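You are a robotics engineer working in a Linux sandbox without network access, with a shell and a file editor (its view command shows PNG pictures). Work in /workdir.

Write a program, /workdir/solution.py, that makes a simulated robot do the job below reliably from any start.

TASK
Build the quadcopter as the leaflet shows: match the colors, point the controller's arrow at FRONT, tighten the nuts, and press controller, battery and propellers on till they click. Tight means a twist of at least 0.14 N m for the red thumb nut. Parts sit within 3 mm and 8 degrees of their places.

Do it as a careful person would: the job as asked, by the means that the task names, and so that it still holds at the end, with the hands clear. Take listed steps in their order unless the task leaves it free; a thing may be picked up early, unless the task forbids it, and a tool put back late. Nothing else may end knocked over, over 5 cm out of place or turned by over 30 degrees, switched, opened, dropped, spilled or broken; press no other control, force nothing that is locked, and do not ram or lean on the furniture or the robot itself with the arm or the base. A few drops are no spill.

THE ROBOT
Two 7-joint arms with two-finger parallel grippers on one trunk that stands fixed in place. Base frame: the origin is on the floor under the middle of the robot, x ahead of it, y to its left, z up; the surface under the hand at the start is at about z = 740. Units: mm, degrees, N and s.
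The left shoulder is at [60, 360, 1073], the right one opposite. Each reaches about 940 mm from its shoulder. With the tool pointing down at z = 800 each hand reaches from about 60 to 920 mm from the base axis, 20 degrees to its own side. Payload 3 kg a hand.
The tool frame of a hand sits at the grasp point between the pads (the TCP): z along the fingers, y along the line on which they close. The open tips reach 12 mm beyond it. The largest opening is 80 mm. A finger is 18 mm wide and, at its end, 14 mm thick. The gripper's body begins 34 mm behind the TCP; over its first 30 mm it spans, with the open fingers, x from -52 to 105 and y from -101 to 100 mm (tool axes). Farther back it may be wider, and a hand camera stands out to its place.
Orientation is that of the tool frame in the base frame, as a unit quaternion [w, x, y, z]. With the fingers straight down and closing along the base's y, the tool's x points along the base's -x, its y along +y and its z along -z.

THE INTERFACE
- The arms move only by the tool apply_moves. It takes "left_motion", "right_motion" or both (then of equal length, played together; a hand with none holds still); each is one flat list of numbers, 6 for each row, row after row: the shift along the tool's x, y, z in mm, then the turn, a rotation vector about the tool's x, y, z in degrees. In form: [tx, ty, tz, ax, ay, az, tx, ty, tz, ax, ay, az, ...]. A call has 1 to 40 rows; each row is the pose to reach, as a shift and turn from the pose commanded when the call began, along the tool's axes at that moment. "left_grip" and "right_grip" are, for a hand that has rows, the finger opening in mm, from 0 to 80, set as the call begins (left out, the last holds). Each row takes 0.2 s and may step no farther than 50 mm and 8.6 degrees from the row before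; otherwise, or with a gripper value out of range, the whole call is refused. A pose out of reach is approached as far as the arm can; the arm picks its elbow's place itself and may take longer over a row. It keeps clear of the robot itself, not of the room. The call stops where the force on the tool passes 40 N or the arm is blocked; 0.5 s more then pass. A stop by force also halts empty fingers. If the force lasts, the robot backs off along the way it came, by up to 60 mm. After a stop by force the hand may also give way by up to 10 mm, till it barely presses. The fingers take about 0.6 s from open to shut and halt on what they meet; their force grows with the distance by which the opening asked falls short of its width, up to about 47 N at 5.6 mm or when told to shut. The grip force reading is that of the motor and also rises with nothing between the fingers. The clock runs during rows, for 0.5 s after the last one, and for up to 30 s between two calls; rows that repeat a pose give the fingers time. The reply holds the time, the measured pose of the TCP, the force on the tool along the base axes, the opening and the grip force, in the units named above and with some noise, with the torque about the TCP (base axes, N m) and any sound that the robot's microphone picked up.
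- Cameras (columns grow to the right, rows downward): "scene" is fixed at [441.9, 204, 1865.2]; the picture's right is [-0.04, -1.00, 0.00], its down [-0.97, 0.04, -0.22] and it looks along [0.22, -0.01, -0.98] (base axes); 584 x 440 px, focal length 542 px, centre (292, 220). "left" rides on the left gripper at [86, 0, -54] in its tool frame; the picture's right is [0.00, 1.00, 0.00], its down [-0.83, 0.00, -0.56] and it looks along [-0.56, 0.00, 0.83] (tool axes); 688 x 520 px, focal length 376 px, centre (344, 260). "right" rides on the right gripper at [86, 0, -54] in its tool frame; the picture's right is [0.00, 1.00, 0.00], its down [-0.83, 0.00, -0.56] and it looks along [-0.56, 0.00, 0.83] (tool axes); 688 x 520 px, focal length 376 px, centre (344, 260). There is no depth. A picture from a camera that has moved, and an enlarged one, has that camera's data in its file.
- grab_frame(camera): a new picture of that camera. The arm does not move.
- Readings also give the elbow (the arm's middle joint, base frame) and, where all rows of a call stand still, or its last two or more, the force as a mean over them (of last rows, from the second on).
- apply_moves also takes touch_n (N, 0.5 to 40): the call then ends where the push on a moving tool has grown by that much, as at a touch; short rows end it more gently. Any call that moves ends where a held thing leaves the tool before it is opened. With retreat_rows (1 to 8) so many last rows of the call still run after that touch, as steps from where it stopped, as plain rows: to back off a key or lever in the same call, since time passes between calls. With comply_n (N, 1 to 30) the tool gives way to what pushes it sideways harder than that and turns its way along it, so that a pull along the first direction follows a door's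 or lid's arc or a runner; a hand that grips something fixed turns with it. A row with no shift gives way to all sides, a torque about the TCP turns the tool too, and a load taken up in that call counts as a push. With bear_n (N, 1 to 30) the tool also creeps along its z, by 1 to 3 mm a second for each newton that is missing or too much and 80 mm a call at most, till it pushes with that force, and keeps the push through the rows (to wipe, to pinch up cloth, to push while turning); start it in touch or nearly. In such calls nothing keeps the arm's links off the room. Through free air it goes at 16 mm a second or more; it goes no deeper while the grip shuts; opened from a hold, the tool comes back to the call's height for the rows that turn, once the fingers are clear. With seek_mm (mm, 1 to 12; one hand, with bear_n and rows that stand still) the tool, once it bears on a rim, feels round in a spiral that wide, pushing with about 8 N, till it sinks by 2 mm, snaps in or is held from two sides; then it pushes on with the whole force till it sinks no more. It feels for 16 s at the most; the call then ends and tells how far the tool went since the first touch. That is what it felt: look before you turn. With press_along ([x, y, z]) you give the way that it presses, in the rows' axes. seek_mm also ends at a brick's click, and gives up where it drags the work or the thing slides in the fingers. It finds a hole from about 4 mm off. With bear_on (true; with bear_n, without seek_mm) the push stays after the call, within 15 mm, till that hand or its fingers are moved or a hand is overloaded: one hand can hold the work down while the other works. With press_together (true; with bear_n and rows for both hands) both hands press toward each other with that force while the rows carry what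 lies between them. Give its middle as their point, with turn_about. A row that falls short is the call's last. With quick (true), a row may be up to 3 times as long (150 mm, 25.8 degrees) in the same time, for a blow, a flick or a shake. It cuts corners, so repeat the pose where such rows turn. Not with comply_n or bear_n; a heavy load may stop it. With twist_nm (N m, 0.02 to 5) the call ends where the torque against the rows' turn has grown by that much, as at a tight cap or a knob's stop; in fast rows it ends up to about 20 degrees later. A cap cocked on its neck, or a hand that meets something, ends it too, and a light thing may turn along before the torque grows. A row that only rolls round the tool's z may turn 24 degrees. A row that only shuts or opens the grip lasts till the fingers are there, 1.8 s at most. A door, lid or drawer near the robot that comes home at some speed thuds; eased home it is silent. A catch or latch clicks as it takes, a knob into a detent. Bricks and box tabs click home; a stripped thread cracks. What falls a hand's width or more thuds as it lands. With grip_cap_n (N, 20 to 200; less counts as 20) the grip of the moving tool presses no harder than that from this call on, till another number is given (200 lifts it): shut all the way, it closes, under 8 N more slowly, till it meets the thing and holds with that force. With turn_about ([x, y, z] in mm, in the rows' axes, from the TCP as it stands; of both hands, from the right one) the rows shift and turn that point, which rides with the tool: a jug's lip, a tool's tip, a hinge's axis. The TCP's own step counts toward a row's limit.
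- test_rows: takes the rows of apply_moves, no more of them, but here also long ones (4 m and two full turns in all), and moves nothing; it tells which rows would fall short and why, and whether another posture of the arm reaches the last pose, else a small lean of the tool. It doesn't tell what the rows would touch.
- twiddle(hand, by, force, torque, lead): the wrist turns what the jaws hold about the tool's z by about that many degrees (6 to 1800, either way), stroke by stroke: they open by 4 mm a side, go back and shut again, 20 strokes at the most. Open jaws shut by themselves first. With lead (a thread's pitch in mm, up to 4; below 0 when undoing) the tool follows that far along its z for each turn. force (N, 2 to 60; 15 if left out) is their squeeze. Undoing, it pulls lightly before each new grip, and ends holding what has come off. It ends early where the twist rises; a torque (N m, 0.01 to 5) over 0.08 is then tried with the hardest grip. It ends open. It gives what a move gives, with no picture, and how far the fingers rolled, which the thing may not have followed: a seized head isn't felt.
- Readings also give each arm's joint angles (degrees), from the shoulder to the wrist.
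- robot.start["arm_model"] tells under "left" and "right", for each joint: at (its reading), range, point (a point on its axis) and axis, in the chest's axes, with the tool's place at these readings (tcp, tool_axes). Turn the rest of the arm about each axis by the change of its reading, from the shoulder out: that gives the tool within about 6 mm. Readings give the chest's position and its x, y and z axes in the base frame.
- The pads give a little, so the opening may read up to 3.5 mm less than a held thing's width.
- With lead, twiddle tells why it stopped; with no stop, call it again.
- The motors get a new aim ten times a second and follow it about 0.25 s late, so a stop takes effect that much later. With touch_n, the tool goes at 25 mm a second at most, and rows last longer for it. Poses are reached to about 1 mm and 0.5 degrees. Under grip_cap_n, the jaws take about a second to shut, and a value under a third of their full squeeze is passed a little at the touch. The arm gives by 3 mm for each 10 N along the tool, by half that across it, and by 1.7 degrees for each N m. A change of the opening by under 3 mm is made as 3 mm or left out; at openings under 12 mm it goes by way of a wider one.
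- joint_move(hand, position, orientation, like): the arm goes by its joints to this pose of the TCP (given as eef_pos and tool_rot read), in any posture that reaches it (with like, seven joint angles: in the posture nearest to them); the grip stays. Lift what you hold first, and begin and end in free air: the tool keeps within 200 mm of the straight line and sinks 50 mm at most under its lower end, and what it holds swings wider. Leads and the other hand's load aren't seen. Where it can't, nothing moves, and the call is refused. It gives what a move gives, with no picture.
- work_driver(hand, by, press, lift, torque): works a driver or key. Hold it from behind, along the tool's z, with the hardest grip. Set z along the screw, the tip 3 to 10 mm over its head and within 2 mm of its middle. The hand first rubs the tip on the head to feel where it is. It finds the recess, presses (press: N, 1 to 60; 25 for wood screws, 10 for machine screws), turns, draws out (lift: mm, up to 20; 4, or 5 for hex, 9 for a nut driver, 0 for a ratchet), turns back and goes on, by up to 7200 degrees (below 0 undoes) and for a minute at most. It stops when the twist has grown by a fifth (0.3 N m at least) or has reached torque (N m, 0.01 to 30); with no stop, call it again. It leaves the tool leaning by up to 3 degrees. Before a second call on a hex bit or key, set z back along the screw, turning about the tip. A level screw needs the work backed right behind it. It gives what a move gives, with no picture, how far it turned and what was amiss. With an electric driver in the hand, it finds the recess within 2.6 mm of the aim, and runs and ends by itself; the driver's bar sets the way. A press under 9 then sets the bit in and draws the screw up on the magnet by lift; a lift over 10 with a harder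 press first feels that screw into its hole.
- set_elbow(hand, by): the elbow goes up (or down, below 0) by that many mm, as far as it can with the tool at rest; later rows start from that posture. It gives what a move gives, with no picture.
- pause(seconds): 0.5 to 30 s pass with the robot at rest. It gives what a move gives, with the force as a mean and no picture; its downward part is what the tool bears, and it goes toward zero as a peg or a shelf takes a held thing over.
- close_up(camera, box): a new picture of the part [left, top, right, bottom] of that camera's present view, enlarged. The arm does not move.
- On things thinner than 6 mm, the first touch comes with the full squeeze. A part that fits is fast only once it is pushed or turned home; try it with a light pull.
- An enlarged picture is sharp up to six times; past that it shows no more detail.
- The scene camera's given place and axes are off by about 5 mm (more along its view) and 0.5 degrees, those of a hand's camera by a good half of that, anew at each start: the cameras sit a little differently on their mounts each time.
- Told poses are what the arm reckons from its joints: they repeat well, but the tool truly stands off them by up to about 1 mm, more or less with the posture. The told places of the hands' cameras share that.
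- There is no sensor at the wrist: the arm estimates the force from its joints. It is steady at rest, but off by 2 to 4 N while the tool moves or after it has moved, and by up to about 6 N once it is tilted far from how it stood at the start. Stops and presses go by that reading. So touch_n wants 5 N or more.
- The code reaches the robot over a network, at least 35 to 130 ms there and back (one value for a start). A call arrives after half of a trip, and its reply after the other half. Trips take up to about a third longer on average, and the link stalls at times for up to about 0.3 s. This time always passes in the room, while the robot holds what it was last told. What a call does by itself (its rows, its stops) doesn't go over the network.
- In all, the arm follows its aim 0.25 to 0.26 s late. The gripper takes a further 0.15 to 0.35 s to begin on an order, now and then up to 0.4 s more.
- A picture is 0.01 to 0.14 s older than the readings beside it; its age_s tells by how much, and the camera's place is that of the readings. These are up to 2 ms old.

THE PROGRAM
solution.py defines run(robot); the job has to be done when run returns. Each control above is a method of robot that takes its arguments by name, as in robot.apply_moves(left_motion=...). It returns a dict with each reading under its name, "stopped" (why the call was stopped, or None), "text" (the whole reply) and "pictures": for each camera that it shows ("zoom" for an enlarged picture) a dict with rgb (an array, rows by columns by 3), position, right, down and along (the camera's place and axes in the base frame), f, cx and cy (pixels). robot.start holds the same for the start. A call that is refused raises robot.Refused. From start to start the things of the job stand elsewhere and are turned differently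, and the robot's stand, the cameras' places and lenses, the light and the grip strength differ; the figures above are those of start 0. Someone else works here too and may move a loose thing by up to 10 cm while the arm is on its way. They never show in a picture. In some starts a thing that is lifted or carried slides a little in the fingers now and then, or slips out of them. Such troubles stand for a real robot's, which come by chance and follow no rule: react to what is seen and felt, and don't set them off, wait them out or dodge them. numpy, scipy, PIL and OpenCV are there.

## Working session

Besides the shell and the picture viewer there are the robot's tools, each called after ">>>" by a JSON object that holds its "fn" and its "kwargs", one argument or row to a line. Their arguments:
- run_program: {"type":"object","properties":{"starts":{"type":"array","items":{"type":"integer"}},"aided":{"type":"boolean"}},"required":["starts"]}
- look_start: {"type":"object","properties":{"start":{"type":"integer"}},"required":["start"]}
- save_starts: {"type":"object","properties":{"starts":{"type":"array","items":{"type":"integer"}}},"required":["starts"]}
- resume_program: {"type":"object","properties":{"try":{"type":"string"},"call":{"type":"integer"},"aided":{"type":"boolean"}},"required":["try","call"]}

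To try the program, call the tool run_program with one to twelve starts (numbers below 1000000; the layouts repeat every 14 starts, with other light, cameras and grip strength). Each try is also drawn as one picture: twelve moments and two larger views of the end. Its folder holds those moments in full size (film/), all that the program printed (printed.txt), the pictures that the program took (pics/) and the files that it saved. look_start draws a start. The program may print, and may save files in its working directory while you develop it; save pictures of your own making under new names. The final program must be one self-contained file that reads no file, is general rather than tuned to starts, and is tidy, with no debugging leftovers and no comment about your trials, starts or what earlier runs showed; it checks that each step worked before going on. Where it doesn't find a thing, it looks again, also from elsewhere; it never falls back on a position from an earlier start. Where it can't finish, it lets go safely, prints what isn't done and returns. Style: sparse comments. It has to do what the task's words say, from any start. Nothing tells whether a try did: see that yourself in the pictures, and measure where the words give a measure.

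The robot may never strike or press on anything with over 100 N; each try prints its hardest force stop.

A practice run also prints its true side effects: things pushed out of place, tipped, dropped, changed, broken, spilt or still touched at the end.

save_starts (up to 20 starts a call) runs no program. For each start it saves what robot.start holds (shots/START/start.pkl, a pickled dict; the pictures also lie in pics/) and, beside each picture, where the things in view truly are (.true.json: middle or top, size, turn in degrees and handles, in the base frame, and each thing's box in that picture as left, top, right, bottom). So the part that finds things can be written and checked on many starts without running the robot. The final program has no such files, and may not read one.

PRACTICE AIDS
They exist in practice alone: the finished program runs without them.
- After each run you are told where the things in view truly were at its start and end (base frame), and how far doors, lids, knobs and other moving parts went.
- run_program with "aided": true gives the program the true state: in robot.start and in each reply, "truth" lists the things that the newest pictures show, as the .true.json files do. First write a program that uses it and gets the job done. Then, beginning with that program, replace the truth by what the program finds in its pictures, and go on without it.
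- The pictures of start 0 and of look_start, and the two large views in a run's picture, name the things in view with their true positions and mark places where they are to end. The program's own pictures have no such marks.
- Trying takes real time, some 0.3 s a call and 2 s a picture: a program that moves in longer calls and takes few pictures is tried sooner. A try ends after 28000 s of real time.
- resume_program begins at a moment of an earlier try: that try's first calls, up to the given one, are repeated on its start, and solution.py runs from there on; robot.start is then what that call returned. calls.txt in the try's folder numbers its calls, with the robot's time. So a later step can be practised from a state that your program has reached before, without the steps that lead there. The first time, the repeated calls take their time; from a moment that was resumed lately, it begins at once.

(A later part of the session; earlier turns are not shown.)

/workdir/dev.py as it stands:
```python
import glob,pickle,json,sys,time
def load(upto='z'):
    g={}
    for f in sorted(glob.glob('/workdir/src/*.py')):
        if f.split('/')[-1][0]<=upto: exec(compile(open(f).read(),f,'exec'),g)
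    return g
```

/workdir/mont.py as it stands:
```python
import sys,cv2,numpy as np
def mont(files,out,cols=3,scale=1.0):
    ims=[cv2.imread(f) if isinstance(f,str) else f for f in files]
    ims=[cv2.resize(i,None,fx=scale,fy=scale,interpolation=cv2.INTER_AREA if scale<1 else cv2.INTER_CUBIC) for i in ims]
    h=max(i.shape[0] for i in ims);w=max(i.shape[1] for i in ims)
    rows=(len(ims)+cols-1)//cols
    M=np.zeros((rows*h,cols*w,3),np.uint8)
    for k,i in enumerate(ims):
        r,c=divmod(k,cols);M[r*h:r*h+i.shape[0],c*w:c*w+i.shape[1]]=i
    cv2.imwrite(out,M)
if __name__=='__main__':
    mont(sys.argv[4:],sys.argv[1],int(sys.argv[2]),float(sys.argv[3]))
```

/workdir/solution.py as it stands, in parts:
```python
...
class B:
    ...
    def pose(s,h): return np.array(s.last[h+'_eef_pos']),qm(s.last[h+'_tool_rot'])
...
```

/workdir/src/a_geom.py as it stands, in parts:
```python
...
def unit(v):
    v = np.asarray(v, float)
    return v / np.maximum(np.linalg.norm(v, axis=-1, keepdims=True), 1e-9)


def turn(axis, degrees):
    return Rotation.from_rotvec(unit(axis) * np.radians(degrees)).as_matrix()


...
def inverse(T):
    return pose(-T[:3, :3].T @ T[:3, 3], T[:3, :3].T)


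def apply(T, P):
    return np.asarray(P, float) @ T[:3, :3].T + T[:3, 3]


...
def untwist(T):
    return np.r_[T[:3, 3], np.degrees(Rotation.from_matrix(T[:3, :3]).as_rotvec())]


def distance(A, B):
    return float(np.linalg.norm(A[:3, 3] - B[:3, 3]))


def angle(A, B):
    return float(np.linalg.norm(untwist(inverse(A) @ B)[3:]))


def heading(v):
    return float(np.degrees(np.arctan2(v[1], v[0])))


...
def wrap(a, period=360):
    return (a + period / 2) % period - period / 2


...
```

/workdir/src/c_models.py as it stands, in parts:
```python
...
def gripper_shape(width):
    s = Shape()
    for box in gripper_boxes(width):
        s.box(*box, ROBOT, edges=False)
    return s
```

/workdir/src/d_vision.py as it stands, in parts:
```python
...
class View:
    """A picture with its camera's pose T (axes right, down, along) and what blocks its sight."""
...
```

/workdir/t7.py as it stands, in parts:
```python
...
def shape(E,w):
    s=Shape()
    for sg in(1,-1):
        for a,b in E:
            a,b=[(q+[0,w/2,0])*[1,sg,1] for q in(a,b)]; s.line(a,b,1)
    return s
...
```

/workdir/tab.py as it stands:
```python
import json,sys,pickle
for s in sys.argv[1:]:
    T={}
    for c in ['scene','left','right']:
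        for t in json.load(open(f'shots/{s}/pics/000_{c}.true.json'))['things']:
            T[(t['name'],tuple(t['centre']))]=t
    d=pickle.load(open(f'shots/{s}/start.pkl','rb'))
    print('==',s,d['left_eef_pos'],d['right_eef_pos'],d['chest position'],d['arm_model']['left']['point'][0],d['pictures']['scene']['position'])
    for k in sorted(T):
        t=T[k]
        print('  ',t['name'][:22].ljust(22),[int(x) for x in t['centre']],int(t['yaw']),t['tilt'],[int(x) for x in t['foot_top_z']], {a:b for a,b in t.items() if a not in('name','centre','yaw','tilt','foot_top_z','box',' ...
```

```bash
cd /workdir && python3 tab.py 0 1 2 3 4 5 6 7 8 9 10 11 12 13 | cut -c1-110 | head -330
```

```text
== 0 [482.7, 265.3, 1016.8] [537.2, -146.8, 1069.1] [0.0, 0.0, 1073.0] [60.0, 360.0, 0.0] [ 441.9  204.  1865.
   battery deck           [643, -93, 754] -109 0 [748, 760]  
   blue motor arm         [768, 406, 777] 0 0 [748, 807]  
   blue motor arm         [768, 464, 777] 0 0 [748, 807]  
   blue propeller         [764, -97, 757] -2 0 [748, 766]  
   deck spacer            [611, 441, 758] 149 0 [748, 768]  
   deck spacer            [677, 394, 758] 132 0 [748, 768]  
   deck spacer            [678, 449, 758] -27 0 [748, 768]  
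   deck spacer            [818, 499, 758] -89 0 [748, 768]  
   orange motor arm       [667, 586, 763] 41 9 [725, 801]  
   orange motor arm       [825, 306, 758] 83 97 [730, 786]  
   orange propeller       [760, -213, 757] -2 0 [748, 766]  
   orange propeller       [762, -155, 757] -2 0 [748, 766]  
   quadcopter belly plate [681, 82, 773] -47 0 [740, 805]  
   red thumb nut          [601, -239, 758] -92 0 [748, 768]  
   red thumb nut          [653, -291, 758] -92 0 [748, 768]  
   red thumb nut          [655, -241, 758] -92 0 [748, 768]  
== 1 [644.2, 214.0, 1073.2] [564.5, -197.5, 1017.3] [-0.0, -0.0, 1073.0] [60.0, 360.0, 0.0] [ 488.3 -130.8 183
   battery deck           [627, -247, 754] -163 0 [748, 760]  [84.0, 84.0, 12.0]
   blue motor arm         [768, 256, 777] 0 0 [748, 807]  [115.0, 32.0, 59.0]
   blue motor arm         [768, 314, 777] 0 0 [748, 807]  [115.0, 32.0, 59.0]
   blue propeller         [787, -258, 757] -1 0 [748, 766]  [102.0, 14.0, 18.0]
   deck spacer            [607, 355, 758] -64 0 [748, 768]  [13.0, 13.0, 20.0]
   deck spacer            [612, 300, 758] 121 0 [748, 768]  [13.0, 13.0, 20.0]
   deck spacer            [669, 268, 758] -81 0 [748, 768]  [13.0, 13.0, 20.0]
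   deck spacer            [687, 236, 758] -46 0 [748, 768]  [13.0, 13.0, 20.0]
   orange motor arm       [731, 153, 764] 28 19 [717, 810]  [115.0, 32.0, 59.0]
   orange motor arm       [750, 407, 775] 27 8 [738, 812]  [115.0, 32.0, 59.0]
   orange propeller       [784, -374, 757] -1 0 [748, 766]  [102.0, 14.0, 18.0]
   orange propeller       [785, -316, 757] -1 0 [748, 766]  [102.0, 14.0, 18.0]
   quadcopter belly plate [661, 19, 773] -63 0 [740, 805]  [88.0, 88.0, 65.0]
   red thumb nut          [626, -402, 758] -91 0 [748, 768]  [22.0, 22.0, 20.0]
   red thumb nut          [679, -453, 758] -91 0 [748, 768]  [22.0, 22.0, 20.0]
   red thumb nut          [680, -403, 758] -91 0 [748, 768]  [22.0, 22.0, 20.0]
== 2 [469.5, 351.2, 1059.1] [574.0, -167.2, 1020.8] [-0.1, -0.1, 1073.0] [60.0, 360.0, 0.0] [ 392.8  277.2 185
   battery deck           [669, -68, 754] 8 0 [748, 760]  
   blue motor arm         [818, 406, 777] 0 0 [748, 807]  
   blue motor arm         [818, 464, 777] 0 0 [748, 807]  
   blue propeller         [837, -101, 757] -7 0 [748, 766]  
   deck spacer            [699, 591, 750] 98 0 [740, 760]  
   deck spacer            [713, 486, 758] 167 0 [748, 768]  
   deck spacer            [723, 430, 758] -67 0 [748, 768]  
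   deck spacer            [736, 530, 758] -18 0 [748, 768]  
   orange motor arm       [805, 635, 760] -64 14 [717, 802]  
   orange motor arm       [857, 333, 763] -1 9 [725, 801]  
   orange propeller       [822, -216, 757] -7 0 [748, 766]  
   orange propeller       [830, -158, 757] -7 0 [748, 766]  
   quadcopter belly plate [800, 131, 773] -79 0 [740, 805]  
   red thumb nut          [662, -226, 758] -97 0 [748, 768]  
   red thumb nut          [697, -301, 758] -117 0 [748, 768]  
   red thumb nut          [715, -233, 758] -97 0 [748, 768]  
== 3 [533.4, 374.6, 1047.4] [630.3, -195.5, 1003.8] [0.1, 0.0, 1073.0] [60.0, 360.0, 0.0] [ 356.3 1018.4 1111.
   battery deck           [635, -160, 754] -88 0 [748, 760]  
   blue motor arm         [768, 356, 777] 0 0 [748, 807]  
   blue motor arm         [768, 414, 777] 0 0 [748, 807]  
   blue propeller         [765, -149, 757] 2 0 [748, 766]  
   deck spacer            [613, 485, 758] -33 0 [748, 768]  
   deck spacer            [646, 413, 758] 88 0 [748, 768]  
   deck spacer            [671, 529, 750] 78 0 [740, 760]  
   deck spacer            [687, 387, 758] -33 0 [748, 768]  
   orange motor arm       [827, 509, 763] 99 9 [725, 801]  
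   orange motor arm       [854, 268, 760] -127 14 [717, 802]  
   orange propeller       [767, -207, 757] 2 0 [748, 766]  
   orange propeller       [768, -265, 757] 2 0 [748, 766]  
   quadcopter belly plate [746, 103, 773] -179 0 [740, 805]  
   red thumb nut          [611, -301, 758] -88 0 [748, 768]  
   red thumb nut          [665, -299, 758] -88 0 [748, 768]  
   red thumb nut          [667, -349, 758] -88 0 [748, 768]  
== 4 [470.4, 270.8, 1020.0] [586.7, -142.1, 1052.3] [-0.1, 0.1, 1073.1] [60.0, 360.0, 0.0] [ 411.2  860.5 1441
   battery deck           [653, -159, 754] -87 0 [748, 760]  
   blue motor arm         [579, 518, 758] -73 98 [729, 786]  
   blue motor arm         [638, 357, 768] 178 14 [725, 810]  
   blue propeller         [782, -145, 757] 3 0 [748, 766]  
   deck spacer            [675, 466, 758] 58 0 [748, 768]  
   deck spacer            [696, 540, 750] -30 0 [740, 760]  
   deck spacer            [799, 551, 750] 160 0 [740, 760]  
   deck spacer            [833, 546, 750] -75 0 [740, 760]  
   orange motor arm       [761, 465, 777] -2 0 [748, 807]  
   orange motor arm       [867, 343, 760] 109 14 [717, 802]  
   orange propeller       [785, -203, 757] 3 0 [748, 766]  
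   orange propeller       [788, -261, 757] 3 0 [748, 766]  
   quadcopter belly plate [694, 144, 773] 141 0 [740, 805]  
   red thumb nut          [632, -300, 758] -87 0 [748, 768]  
   red thumb nut          [686, -297, 758] -87 0 [748, 768]  
   red thumb nut          [704, -343, 758] 24 0 [748, 768]  
== 5 [601.7, 329.8, 1012.4] [627.2, -282.5, 995.9] [-0.1, -0.0, 1073.1] [60.0, 360.0, 0.0] [ 165.5  774.8 1095
   battery deck           [646, -265, 754] -87 0 [748, 760]  
   blue motor arm         [770, 250, 777] -1 0 [748, 807]  
   blue motor arm         [771, 308, 777] -1 0 [748, 807]  
   blue propeller         [775, -251, 757] 3 0 [748, 766]  
   deck spacer            [611, 340, 758] 122 0 [748, 768]  
   deck spacer            [651, 364, 758] -108 0 [748, 768]  
   deck spacer            [759, 407, 758] 125 0 [748, 768]  
   deck spacer            [777, 443, 750] -151 0 [740, 760]  
   orange motor arm       [739, 155, 768] 0 14 [725, 810]  
   orange motor arm       [772, 366, 777] -1 0 [748, 807]  
   orange propeller       [778, -309, 757] 3 0 [748, 766]  
   orange propeller       [781, -367, 757] 3 0 [748, 766]  
   quadcopter belly plate [694, -29, 773] -175 0 [740, 805]  
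   red thumb nut          [625, -406, 758] -87 0 [748, 768]  
   red thumb nut          [679, -403, 758] -87 0 [748, 768]  
   red thumb nut          [680, -443, 758] -162 0 [748, 768]  
== 6 [529.6, 359.8, 1045.9] [482.6, -46.4, 1010.6] [-0.1, 0.1, 1073.0] [60.0, 360.0, 0.0] [ 565.6  -92.3 1863.
   battery deck           [638, -106, 754] -81 0 [748, 760]  
   blue motor arm         [768, 406, 777] 0 0 [748, 807]  
   blue motor arm         [774, 600, 758] -99 97 [730, 785]  
   blue propeller         [765, -79, 757] 9 0 [748, 766]  
   deck spacer            [609, 443, 758] -25 0 [748, 768]  
   deck spacer            [614, 507, 758] 179 0 [748, 768]  
   deck spacer            [641, 592, 750] -76 0 [740, 760]  
   deck spacer            [844, 474, 758] 51 0 [748, 768]  
   orange motor arm       [716, 574, 775] 108 7 [738, 811]  
   orange motor arm       [750, 224, 753] 165 97 [730, 776]  
   orange propeller       [774, -136, 757] 9 0 [748, 766]  
   orange propeller       [783, -193, 757] 9 0 [748, 766]  
   quadcopter belly plate [713, 95, 773] 4 0 [740, 805]  
   red thumb nut          [632, -248, 758] -81 0 [748, 768]  
   red thumb nut          [685, -240, 758] -81 0 [748, 768]  
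   red thumb nut          [690, -306, 758] -21 0 [748, 768]  
== 7 [599.7, 212.5, 1095.8] [563.5, -338.9, 1008.6] [0.1, 0.0, 1073.0] [60.0, 360.0, 0.0] [ 488.3 -187.8 1850.
   battery deck           [662, -318, 754] -87 0 [748, 760]  
   blue motor arm         [776, 258, 777] -3 0 [748, 807]  
   blue motor arm         [806, 185, 766] 174 16 [722, 811]  
   blue propeller         [791, -305, 757] 3 0 [748, 766]  
   deck spacer            [562, 300, 750] -163 0 [740, 760]  
   deck spacer            [680, 211, 758] 84 0 [748, 768]  
   deck spacer            [694, 398, 750] -53 0 [740, 760]  
   deck spacer            [765, 396, 750] -126 0 [740, 760]  
   orange motor arm       [778, 316, 777] -3 0 [748, 807]  
   orange motor arm       [806, 30, 753] -1 97 [730, 776]  
   orange propeller       [790, -409, 755] 14 90 [748, 762]  
   orange propeller       [794, -363, 757] 3 0 [748, 766]  
   quadcopter belly plate [664, -97, 773] -139 0 [740, 805]  
   red thumb nut          [640, -459, 758] -87 0 [748, 768]  
   red thumb nut          [694, -457, 758] -87 0 [748, 768]  
   red thumb nut          [697, -507, 758] -87 0 [748, 768]  
== 8 [406.9, 330.6, 1067.3] [418.4, -579.0, 1050.5] [0.0, 0.0, 1072.9] [60.0, 360.0, 0.0] [ 333.2  152.9 1988.
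   battery deck           [698, -99, 754] -85 0 [748, 760]  
   blue motor arm         [805, 450, 777] 5 0 [748, 807]  
   blue motor arm         [877, 563, 763] 101 9 [725, 801]  
   blue propeller         [827, -81, 757] 5 0 [748, 766]  
   deck spacer            [663, 478, 758] 118 0 [748, 768]  
   deck spacer            [684, 419, 758] 110 0 [748, 768]  
   deck spacer            [695, 537, 758] -90 0 [748, 768]  
   deck spacer            [721, 493, 758] 114 0 [748, 768]  
   orange motor arm       [723, 588, 760] 166 14 [717, 802]  
   orange motor arm       [847, 259, 760] 146 14 [717, 802]  
   orange propeller       [832, -139, 757] 5 0 [748, 766]  
   orange propeller       [837, -196, 757] 5 0 [748, 766]  
   quadcopter belly plate [818, 161, 773] -92 0 [740, 805]  
   red thumb nut          [682, -241, 758] -85 0 [748, 768]  
   red thumb nut          [740, -286, 758] -85 0 [748, 768]  
   red thumb nut          [754, -245, 758] 46 0 [748, 768]  
== 9 [515.2, 184.3, 1012.6] [637.6, -286.1, 1093.2] [-0.1, -0.0, 1073.1] [60.0, 360.0, 0.0] [ 414.5  135.1 184
   battery deck           [679, -252, 754] -94 0 [748, 760]  
   blue motor arm         [690, 400, 768] 176 14 [725, 810]  
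   blue motor arm         [818, 314, 777] 0 0 [748, 807]  
   blue propeller         [809, -253, 757] -4 0 [748, 766]  
   deck spacer            [660, 353, 758] -90 0 [748, 768]  
   deck spacer            [685, 285, 758] 137 0 [748, 768]  
   deck spacer            [787, 428, 750] 87 0 [740, 760]  
   deck spacer            [876, 438, 746] -1 90 [737, 755]  
   orange motor arm       [867, 373, 764] -175 19 [717, 810]  
   orange motor arm       [921, 180, 753] -82 90 [733, 773]  
   orange propeller       [801, -369, 757] -4 0 [748, 766]  
   orange propeller       [805, -311, 757] -4 0 [748, 766]  
   quadcopter belly plate [732, 44, 773] 5 0 [740, 805]  
   red thumb nut          [642, -390, 758] -94 0 [748, 768]  
   red thumb nut          [696, -393, 758] -94 0 [748, 768]  
   red thumb nut          [704, -459, 758] 28 0 [748, 768]  
== 10 [503.3, 240.1, 1080.0] [538.3, -171.7, 1075.8] [-0.2, 0.1, 1073.0] [60.0, 360.0, 0.0] [ 422.4 -267.5 215
   battery deck           [655, -233, 754] 127 0 [748, 760]  
   blue motor arm         [630, 223, 759] -13 71 [726, 792]  
   blue motor arm         [789, 263, 777] 78 0 [748, 807]  
   blue propeller         [821, -226, 757] 5 0 [748, 766]  
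   deck spacer            [685, 385, 758] -44 0 [748, 768]  
   deck spacer            [729, 312, 758] 113 0 [748, 768]  
   deck spacer            [866, 345, 758] 150 0 [748, 768]  
   deck spacer            [870, 443, 750] -178 0 [740, 760]  
   orange motor arm       [741, 419, 763] 69 9 [725, 801]  
   orange motor arm       [800, 99, 753] 21 97 [730, 776]  
   orange propeller       [826, -283, 757] 5 0 [748, 766]  
   orange propeller       [831, -341, 757] 5 0 [748, 766]  
   quadcopter belly plate [745, -13, 773] -58 0 [740, 805]  
   red thumb nut          [676, -386, 758] -85 0 [748, 768]  
   red thumb nut          [730, -381, 758] -85 0 [748, 768]  
   red thumb nut          [752, -421, 758] 76 0 [748, 768]  
== 11 [597.8, 297.8, 1007.4] [640.8, -269.2, 1093.1] [-0.0, -0.1, 1073.0] [60.0, 360.0, 0.0] [ 343.1 1128.7 22
   battery deck           [683, -206, 754] -88 0 [748, 760]  
   blue motor arm         [818, 306, 777] 0 0 [748, 807]  
   blue motor arm         [856, 373, 766] -167 17 [720, 811]  
   blue propeller         [813, -195, 757] 2 0 [748, 766]  
   deck spacer            [660, 365, 758] 19 0 [748, 768]  
   deck spacer            [680, 464, 758] 112 0 [748, 768]  
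   deck spacer            [728, 419, 758] 113 0 [748, 768]  
   deck spacer            [741, 498, 750] 150 0 [740, 760]  
   orange motor arm       [815, 147, 760] 98 14 [717, 802]  
   orange motor arm       [828, 499, 758] -99 97 [730, 785]  
   orange propeller       [815, -253, 757] 2 0 [748, 766]  
   orange propeller       [817, -311, 757] 2 0 [748, 766]  
   quadcopter belly plate [736, 9, 773] -72 0 [740, 805]  
   red thumb nut          [660, -347, 758] -88 0 [748, 768]  
   red thumb nut          [714, -346, 758] -88 0 [748, 768]  
   red thumb nut          [715, -395, 758] -88 0 [748, 768]  
== 12 [485.9, 234.9, 1088.2] [638.1, -204.1, 1058.7] [0.0, 0.0, 1073.2] [60.0, 360.0, 0.0] [ 724.9 1430.7 1147
   battery deck           [629, -203, 754] 25 0 [748, 760]  
   blue motor arm         [767, 306, 777] 0 0 [748, 807]  
   blue motor arm         [767, 364, 777] 0 0 [748, 807]  
   blue propeller         [794, -199, 757] 2 0 [748, 766]  
   deck spacer            [610, 473, 750] -19 0 [740, 760]  
   deck spacer            [698, 464, 758] 117 0 [748, 768]  
   deck spacer            [712, 424, 758] -167 0 [748, 768]  
   deck spacer            [830, 454, 758] 78 0 [748, 768]  
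   orange motor arm       [692, 214, 758] -64 96 [737, 778]  
   orange motor arm       [767, 483, 758] -99 97 [730, 785]  
   orange propeller       [796, -257, 757] 2 0 [748, 766]  
   orange propeller       [798, -315, 757] 2 0 [748, 766]  
   quadcopter belly plate [708, -30, 773] 119 0 [740, 805]  
   red thumb nut          [642, -352, 758] -88 0 [748, 768]  
   red thumb nut          [692, -409, 758] 4 0 [748, 768]  
   red thumb nut          [695, -350, 758] -88 0 [748, 768]  
== 13 [501.1, 331.2, 1083.0] [505.5, -155.5, 1023.4] [-0.0, 0.2, 1073.0] [60.0, 360.0, 0.0] [ 411.8 -185.3 216
   battery deck           [628, -144, 754] -93 0 [748, 760]  
   blue motor arm         [738, 560, 760] -7 14 [717, 802]  
   blue motor arm         [768, 356, 777] 0 0 [748, 807]  
   blue propeller         [758, -143, 757] -3 0 [748, 766]  
   deck spacer            [616, 368, 758] -117 0 [748, 768]  
   deck spacer            [627, 544, 750] -58 0 [740, 760]  
   deck spacer            [676, 342, 758] -158 0 [748, 768]  
   deck spacer            [681, 467, 758] -60 0 [748, 768]  
   orange motor arm       [815, 457, 768] -87 14 [725, 810]  
   orange motor arm       [840, 233, 756] 77 125 [719, 794]  
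   orange propeller       [753, -258, 757] -3 0 [748, 766]  
   orange propeller       [756, -201, 757] -3 0 [748, 766]  
   quadcopter belly plate [747, 77, 773] -87 0 [740, 805]  
   red thumb nut          [594, -282, 758] -93 0 [748, 768]  
   red thumb nut          [645, -335, 758] -93 0 [748, 768]  
   red thumb nut          [648, -285, 758] -93 0 [748, 768]  
```

```bash
cd /workdir && python3 mont.py v/a.png 4 0.8 shots/{0,1,2,4,7,8,9,10,11,12,13,6}/pics/000_scene.png; ls start0/pics; python3 -c "
import pickle
d=pickle.load(open('shots/0/start.pkl','rb'))
print(d.keys()); print(d['arm_model'])"
```

```text
000_left.json
000_left.png
000_right.json
000_right.png
000_scene.json
000_scene.png
dict_keys(['stopped', 'text', 'time_s', 'left_eef_pos', 'left_tool_rot', 'left_force', 'left_wrist_torque', 'left_width', 'left_grasp_force', 'left_joint angles', 'left_elbow', 'right_eef_pos', 'right_tool_rot', 'right_force', 'right_wrist_torque', 'right_width', 'right_grasp_force', 'right_joint angles', 'right_elbow', 'chest position', 'chest axes', 'pictures', 'arm_model'])
{'left': {'at': [5.73, -15.78, 6.83, 144.39, 2.35, 51.34, 10.79], 'range': [[-164.0, 164.0], [-99.0, 99.0], [-164.0, 164.0], [6.0, 174.0], [-164.0, 164.0], [-33.0, 179.0], [-209.0, 119.0]], 'point': [[60.0, 360.0, 0.0], [60.0, 360.0, 0.0], [-25.5, 368.6, 304.1], [51.9, 350.9, 326.4], [396.3, 281.7, 150.7], [396.3, 281.7, 150.7], [482.7, 265.2, 43.6]], 'axis': [[0.0, 0.0, -1.0], [0.0998, 0.995, 0.0], [0.2706, -0.0271, -0.9623], [0.213, 0.9765, 0.0324], [-0.7667, 0.1465, 0.6251], [0.188, 0.9822, 0.0004], [0.0005, -0.0005, 1.0]], 'slides': [False, False, False, False, False, False, False], 'tcp': [482.6, 265.2, -56.4], 'tool_axes': [[-1.0, 0.0009, 0.0005], [0.0009, 1.0, 0.0005], [-0.0005, 0.0005, -1.0]]},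 'right': {'at': [19.11, -4.09, 4.87, 123.67, 0.36, 60.4, 23.71], 'range': [[-164.0, 164.0], [-99.0, 99.0], [-164.0, 164.0], [6.0, 174.0], [-164.0, 164.0], [-33.0, 179.0], [-209.0, 119.0]], 'point': [[60.0, -360.0, 0.0], [60.0, -360.0, 0.0], [38.7, -367.4, 315.2], [113.9, -333.9, 321.1], [456.5, -182.4, 203.1], [456.5, -182.4, 203.1], [537.1, -147.0, 96.1]], 'axis': [[0.0, 0.0, 1.0], [-0.3274, 0.9449, 0.0], [-0.0673, -0.0233, 0.9975], [-0.4061, 0.9138, -0.006], [0.7958, 0.3504, -0.4939], [-0.4033, 0.9151, -0.0006], [0.0003, -0.0006, -1.0]], 'slides': [False, False, False, False, False, False, False], 'tcp': [537.1, -147.0, -3.9], 'tool_axes': [[-1.0, -0.0013, -0.0003], [-0.0013, 1.0, -0.0006], [0.0003, -0.0006, -1.0]]}}
```

View /workdir/v/a.png

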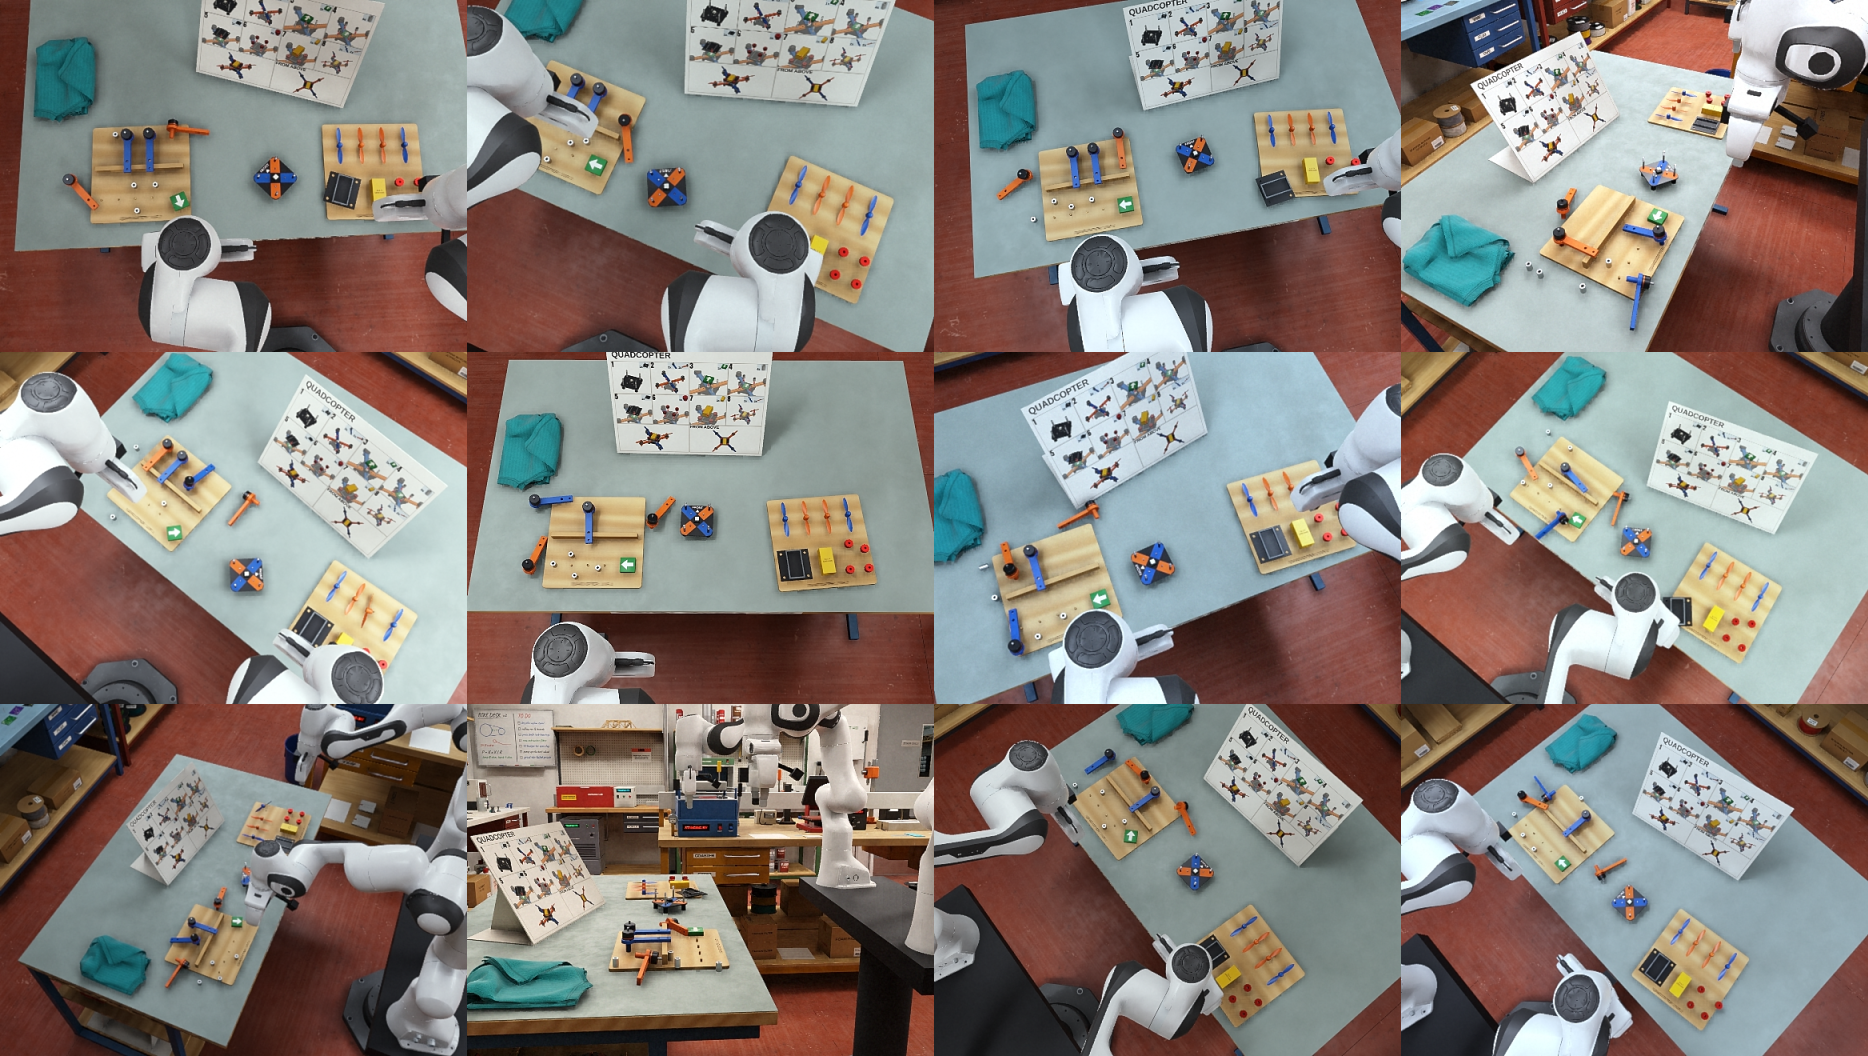

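View /workdir/start0/pics/000_scene.png

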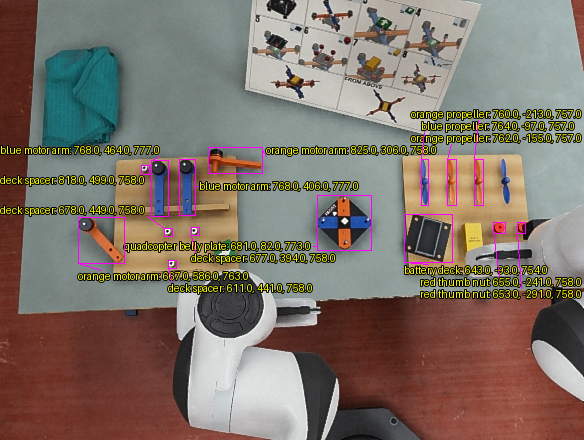

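```bash
cd /workdir && cat > t9.py <<'E'
import pickle,numpy as np,cv2
from mont import mont
for r in ['004_start0','006_start5']:
    L=pickle.load(open(f'runs/{r}/log.pkl','rb'))
    print(r,len(L))
    for i,l in enumerate(L[:40]):
        p=l['pic'];rgb=p['rgb'].astype(float)
        lg=np.log(rgb+10); m=(np.abs(lg[...,1]-lg[...,2])<0.12)&(lg[...,1]-lg[...,0]>-0.02)&(lg[...,1]-lg[...,0]<0.25)&(rgb.max(-1)>70)
        print(i,l['tag'],l['hand'],round(p['f']),'mean',rgb.mean().round(),'table',m.mean().round(2),np.median(rgb[m],0) if m.any() else None)
    print({k:v for k,v in L[3]['pic'].items() if k!='rgb'}); print(L[3]['last']['text'])
E
python3 t9.py; cat runs/006_start5/calls.txt | head -20; ls runs/006_start5
```

```text
004_start0 40
0 plate left 376 mean 122.0 table 0.6 [137. 151. 152.]
1 plate left 825 mean 122.0 table 0.8 [132. 146. 147.]
2 plate left 376 mean 122.0 table 0.73 [127. 140. 141.]
3 plate left 825 mean 123.0 table 0.81 [131. 145. 146.]
4 plate left 376 mean 116.0 table 0.7 [124. 137. 138.]
5 plate left 826 mean 115.0 table 0.77 [123. 136. 137.]
6 plate left 376 mean 117.0 table 0.68 [132. 146. 147.]
7 plate left 826 mean 118.0 table 0.75 [127. 140. 141.]
8 plate left 376 mean 121.0 table 0.62 [137. 151. 152.]
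9 plate left 825 mean 106.0 table 0.7 [120. 133. 134.]
10 plate left 376 mean 130.0 table 0.65 [146. 161. 162.]
11 plate left 826 mean 118.0 table 0.83 [124. 137. 138.]
12 plate left 376 mean 134.0 table 0.69 [144. 158. 159.]
13 plate left 826 mean 132.0 table 0.82 [136. 150. 151.]
14 plate left 376 mean 116.0 table 0.62 [133. 147. 148.]
15 plate left 828 mean 122.0 table 0.71 [134. 147. 148.]
16 arm left 376 mean 110.0 table 0.58 [112. 124. 125.]
17 arm left 828 mean 95.0 table 0.17 [102. 113. 113.]
18 arm left 376 mean 108.0 table 0.5 [113. 125. 126.]
19 arm left 828 mean 94.0 table 0.31 [110. 122. 122.]
20 arm left 376 mean 110.0 table 0.53 [114. 126. 127.]
21 arm left 828 mean 94.0 table 0.34 [112. 124. 124.]
22 arm left 376 mean 104.0 table 0.47 [111. 123. 123.]
23 arm left 828 mean 94.0 table 0.33 [112. 124. 125.]
24 arm left 376 mean 106.0 table 0.43 [124. 136. 137.]
25 arm left 826 mean 111.0 table 0.45 [141. 155. 156.]
26 arm left 376 mean 121.0 table 0.53 [130. 142. 143.]
27 arm left 825 mean 100.0 table 0.31 [111. 124. 124.]
28 ctrl left 376 mean 120.0 table 0.45 [132. 146. 147.]
29 ctrl left 1313 mean 106.0 table 0.23 [100. 111. 112.]
30 ctrl left 376 mean 109.0 table 0.46 [131. 144. 145.]
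31 ctrl left 1313 mean 113.0 table 0.26 [124. 138. 139.]
32 ctrl left 376 mean 103.0 table 0.35 [129. 142. 143.]
33 ctrl left 1312 mean 116.0 table 0.34 [126. 139. 140.]
34 spacer left 376 mean 101.0 table 0.48 [106. 118. 118.]
35 spacer left 1874 mean 109.0 table 0.02 [145. 148. 156.]
36 spacer left 376 mean 110.0 table 0.56 [114. 126. 127.]
37 spacer left 1880 mean 95.0 table 0.01 [107. 107. 111.]
38 spacer left 376 mean 105.0 table 0.36 [117. 130. 131.]
39 spacer left 1874 mean 104.0 table 0.02 [204. 211. 216.]
{'position': array([510.4,  97.9, 982.8]), 'right': array([-0.0017,  1.    , -0.0018]), 'down': array([0.7972, 0.0025, 0.6038]), 'along': array([ 6.038e-01, -5.000e-04, -7.972e-01]), 'f': 824.9, 'cx': 393.4, 'cy': 239.2, 'age_s': 0.035}
1 1.6 s apply_moves
2 4.5 s apply_moves
3 6.1 s apply_moves
4 6.1 s grab_frame
5 6.2 s close_up
6 6.2 s close_up
7 8.0 s apply_moves
8 8.0 s grab_frame
9 8.1 s close_up
10 8.1 s close_up
11 10.1 s apply_moves
12 10.1 s grab_frame
13 10.2 s close_up
14 10.2 s close_up
15 11.8 s apply_moves
16 15.7 s apply_moves
17 15.8 s grab_frame
18 15.8 s close_up
19 18.0 s apply_moves
20 18.0 s grab_frame
calls.txt
film
film.png
log.pkl
pics
printed.txt
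solution.pyTraceback (most recent call last):
  File "/workdir/t9.py", line 10, in <module>
    print({k:v for k,v in L[3]['pic'].items() if k!='rgb'}); print(L[3]['last']['text'])
                                                                   ~~~~^^^^^^^^
KeyError: 'last'
```

```bash
cd /workdir && cat > src/f_robot.py <<'E'
DOWN = np.diag([-1.0, 1, -1])


class Trouble(Exception):
    pass


def across(v, axis):
    return unit(v - (v * axis).sum(-1, keepdims=True) * axis)


def between(a, b):
    return np.degrees(np.arccos(np.clip((a * b).sum(-1), -1, 1)))


def leaning(R):
    """Splits a tool's orientation into the lean of its fingers, as a rotation vector, and a yaw."""
    lean = unit(np.cross(-Z, R[:, 2])) * np.radians(between(-Z, R[:, 2]))
    return lean, heading(Rotation.from_rotvec(-lean).apply(-R[:, 0]))


def sweep(A, B, long_way=False, step=45.0):
    """Poses from A to B, each within a row's limits of the one before."""
    (lean0, yaw0), (lean1, yaw1) = leaning(A[:3, :3]), leaning(B[:3, :3])
    spin = wrap(yaw1 - yaw0)
    spin -= 360 * np.sign(spin) * long_way
    n = int(max(distance(A, B) / step, (abs(spin) + np.degrees(np.linalg.norm(lean1 - lean0))) / (step / 5.7))) + 1
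    s = np.arange(1, n + 1)[:, None] / n
    T = np.tile(np.eye(4), (n, 1, 1))
    T[:, :3, 3] = A[:3, 3] + s * (B[:3, 3] - A[:3, 3])
    T[:, :3, :3] = (Rotation.from_rotvec(lean0 + s * (lean1 - lean0))
                    * Rotation.from_rotvec(np.radians(yaw0 + s * spin) * Z)).as_matrix() @ DOWN
    return T


class Hand:
    def __init__(self, name, robot):
        start = robot.start
        self.name, self.robot, self.side = name, robot, 1 if name == "left" else -1
        self.shoulder = np.add(start["chest position"], start["arm_model"][name]["point"][0])
        self.lens = start["pictures"][name]
        self.mount, self.tint = NOMINAL_MOUNT, np.ones(3)
        self.other, self.load, self.hold, self.reply = None, None, None, start
        self.read(start)

    def read(self, reply):
        w, *xyz = reply[self.name + "_tool_rot"]
        self.T = pose(reply[self.name + "_eef_pos"], Rotation.from_quat([*xyz, w]).as_matrix())
        self.width, self.force = reply[self.name + "_width"], np.array(reply[self.name + "_force"])
        if self.load:
            self.load.T = self.T @ self.hold

    def call(self, control, **arguments):
        try:
            self.reply = getattr(self.robot, control)(**arguments)
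        except self.robot.Refused as refusal:
            raise Trouble(f"{control} was refused: {refusal}") from refusal
        self.read(self.reply)
        self.other.read(self.reply)
        return self.reply

    def margin(self, T):
        """How far tool poses lie within the arm's reach with the elbow up, in mm or degrees; below 0 is outside."""
        z, flange = T[..., :3, 2], T[..., :3, 3] - 207 * T[..., :3, 2] - self.shoulder
        out = across(flange - 300 * Z, z)
        for _ in range(4):
            wrist = flange - 88 * out
            span = np.linalg.norm(wrist, axis=-1, keepdims=True)
            line = wrist / span
            below = across(-Z, line)
            dip = np.arccos(np.clip((span ** 2 + 392.8 ** 2 - 326.6 ** 2) / (2 * span * 392.8), -1, 1)) + np.radians(12.1)
            forearm = line * np.cos(dip) + below * np.sin(dip)
            out = across(forearm, z)
        roll = between(unit(np.cross(forearm, z)), np.cross(line, below))
        x = T[..., :3, 0]
        spin = self.side * np.degrees(np.arctan2((np.cross(out, x) * z).sum(-1), -(out * x).sum(-1)))
        return np.min([703 - span[..., 0], span[..., 0] - 260, between(forearm, z) - 12, 125 - roll,
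                       152 - np.abs(wrap(spin + 45))], axis=0)

    def route(self, start, goals, step=45.0):
        """Poses through the goals, each leg turning the way that the wrist allows."""
        legs = []
        for goal in goals:
            short, long = sweep(start, goal, False, step), sweep(start, goal, True, step)
            stuck = self.margin(short).min() < -9 and self.margin(long).min() > self.margin(short).min() + 2
            legs.append(long if stuck else short)
            start = goal
        return np.concatenate(legs)

    def rows(self, poses):
        back = inverse(self.T)
        return {self.name + "_motion": [float(v) for T in poses for v in untwist(back @ T)]}

    def play(self, poses, grip=None, **options):
        if grip is not None:
            options[self.name + "_grip"] = float(np.clip(grip, 0, 80))
        return self.call("apply_moves", **self.rows(poses), **options)["stopped"]

    def move(self, *goals, grip=None, step=45.0):
        """Moves through free air."""
        poses = list(self.route(self.T, goals, step)) + [goals[-1]]
        while poses:
            n = next((i for i, T in enumerate(poses[:40]) if angle(self.T, T) > 170), 40)
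            stopped = self.play(poses[:n], grip)
            if stopped:
                raise Trouble(f"the {self.name} hand was stopped: {stopped}")
            poses, grip = poses[n:], None
        if distance(self.T, goals[-1]) > 4 or angle(self.T, goals[-1]) > 2.5:
            raise Trouble(f"the {self.name} hand fell short")

    def rest(self, seconds=0.5):
        self.call("pause", seconds=seconds)

    def look(self, target=None, span=0):
        """A view from the hand's camera; with a target, enlarged to about span mm from top to bottom."""
        T = self.T @ self.mount
        size = np.array(self.lens["rgb"].shape[1::-1])
        share = 1.0
        if target is not None:
            c = apply(inverse(T), target)
            share = max(span * self.lens["f"] / c[2] / size[1], 1 / 6)
        if share > 0.85:
            picture = self.robot.grab_frame(camera=self.name)["pictures"][self.name]
        else:
            half = size * share / 2
            middle = np.clip(c[:2] / c[2] * self.lens["f"] + [self.lens["cx"], self.lens["cy"]], half, size - half)
            box = [int(v) for v in np.r_[middle - half, middle + half]]
            picture = self.robot.close_up(camera=self.name, box=box)["pictures"]["zoom"]
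        blockers = [(gripper_shape(hand.width), hand.T) for hand in (self, self.other)]
        return View(picture, T, self.tint, blockers)

    def viewpoints(self, eye, target):
        """Tool poses that put the camera at eye, looking at target, for all turns about the line of sight."""
        along = unit(np.subtract(target, eye))
        right = across(Y + 0.01 * X + 0.02 * Z, along)
        R = np.c_[right, np.cross(along, right), along]
        return np.array([pose(eye, R @ turn(Z, a)) @ inverse(self.mount) for a in range(0, 360, 15)])
E
cat > build.py <<'E'
"""python3 build.py [extra.py ...]: concatenates src (+ extras) into solution.py"""
import glob,sys
parts=[open(f).read().strip('\n') for f in sorted(glob.glob('/workdir/src/*.py'))+sys.argv[1:]]
open('/workdir/solution.py','w').write('\n\n\n'.join(parts)+'\n')
E
mkdir -p x; cat > x/survey.py <<'E'
import pickle
def run(robot):
    L,R=Hand('left',robot),Hand('right',robot); L.other,R.other=R,L
    log=[]
    def keep(tag,h,pic): log.append(dict(tag=tag,hand=h.name,pic=pic,T=h.T.copy(),width=h.width,otherT=h.other.T.copy(),otherw=h.other.width,q=h.reply[h.name+'_joint angles']))
    def zoom(tag,h,box): keep(tag,h,robot.close_up(camera=h.name,box=box)['pictures']['zoom'])
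    for h in (L,R): keep('start',h,robot.start['pictures'][h.name])
    R.move(pose((480,-430,1080),DOWN))
    for h,ys in((L,(80,300,520)),(R,(-500,-290,-80))):
        for y in ys:
            c=h.viewpoints((735,y,1150),(715,y,740))
            k=np.argmax([T[0,0]+0.002*min(h.margin(T),30) for T in c])
            try: h.move(c[k])
            except Trouble as e: print(e,h.reply['text'])
            h.rest()
            r=robot.grab_frame(camera=h.name)
            keep('survey',h,r['pictures'][h.name])
            zoom('survey2',h,[157,100,531,382])
        zoom('fingers',h,[0,260,344,520]); zoom('fingers',h,[344,260,688,520])
    if robot.start['left_eef_pos'][0]==482.7: print(r.keys(),[l['q'] for l in log])
    pickle.dump(log,open('log.pkl','wb'))
E
python3 build.py x/survey.py && python3 - <<'E'
import dev,pickle
globals().update(dev.load())
class Rb: pass
rb=Rb(); rb.start=pickle.load(open('shots/0/start.pkl','rb'))
L,R=Hand('left',rb),Hand('right',rb)
for h,ys in((L,(80,300,520)),(R,(-500,-290,-80))):
    for y in ys:
        c=h.viewpoints((735,y,1150),(715,y,740))
        k=np.argmax([T[0,0]+0.002*min(h.margin(T),30) for T in c])
        print(y,c[k][:3,3].round(),leaning(c[k][:3,:3]),h.margin(c[k]),len(h.route(h.T,[c[k]])),h.margin(h.route(h.T,[c[k]])).min())
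for yaw in range(-220,221,20): print(yaw,L.margin(pose((660,360,800),turn(Z,yaw)@DOWN)).round(),R.margin(pose((660,-360,800),turn(Z,yaw)@DOWN)).round(),end=' | ')
E
```

```text
80 [ 690.   80. 1059.] (array([-0.00534841, -0.54840974,  0.        ]), 179.48801781772943) 15.958990899104755 27 15.958990899104702
300 [ 690.  300. 1059.] (array([-0.00534841, -0.54840974,  0.        ]), 179.48801781772943) 5.651362950841591 27 5.651362950841527
520 [ 691.  510. 1059.] (array([ 0.1479701 , -0.52982645,  0.        ]), -165.73314504813743) 5.997336965620924 25 5.997336965620907
-500 [ 691. -489. 1059.] (array([-0.15831291, -0.52708454,  0.        ]), 164.70866630201135) 6.113106117656912 25 6.11310611765683
-290 [ 690. -290. 1059.] (array([-0.00534841, -0.54840974,  0.        ]), 179.48801781772943) 6.116023637914164 27 6.116023637914104
-80 [ 690.  -80. 1059.] (array([-0.00534841, -0.54840974,  0.        ]), 179.48801781772943) 16.63793372037973 27 16.63793372037973
-220 -23.0 19.0 | -200 -3.0 19.0 | -180 17.0 17.0 | -160 19.0 -3.0 | -140 19.0 -23.0 | -120 19.0 -13.0 | -100 19.0 7.0 | -80 19.0 19.0 | -60 19.0 19.0 | -40 19.0 19.0 | -20 19.0 19.0 | 0 19.0 19.0 | 20 19.0 19.0 | 40 19.0 19.0 | 60 19.0 19.0 | 80 19.0 19.0 | 100 7.0 19.0 | 120 -13.0 19.0 | 140 -23.0 19.0 | 160 -3.0 19.0 | 180 17.0 17.0 | 200 19.0 -3.0 | 220 19.0 -23.0 | 
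```

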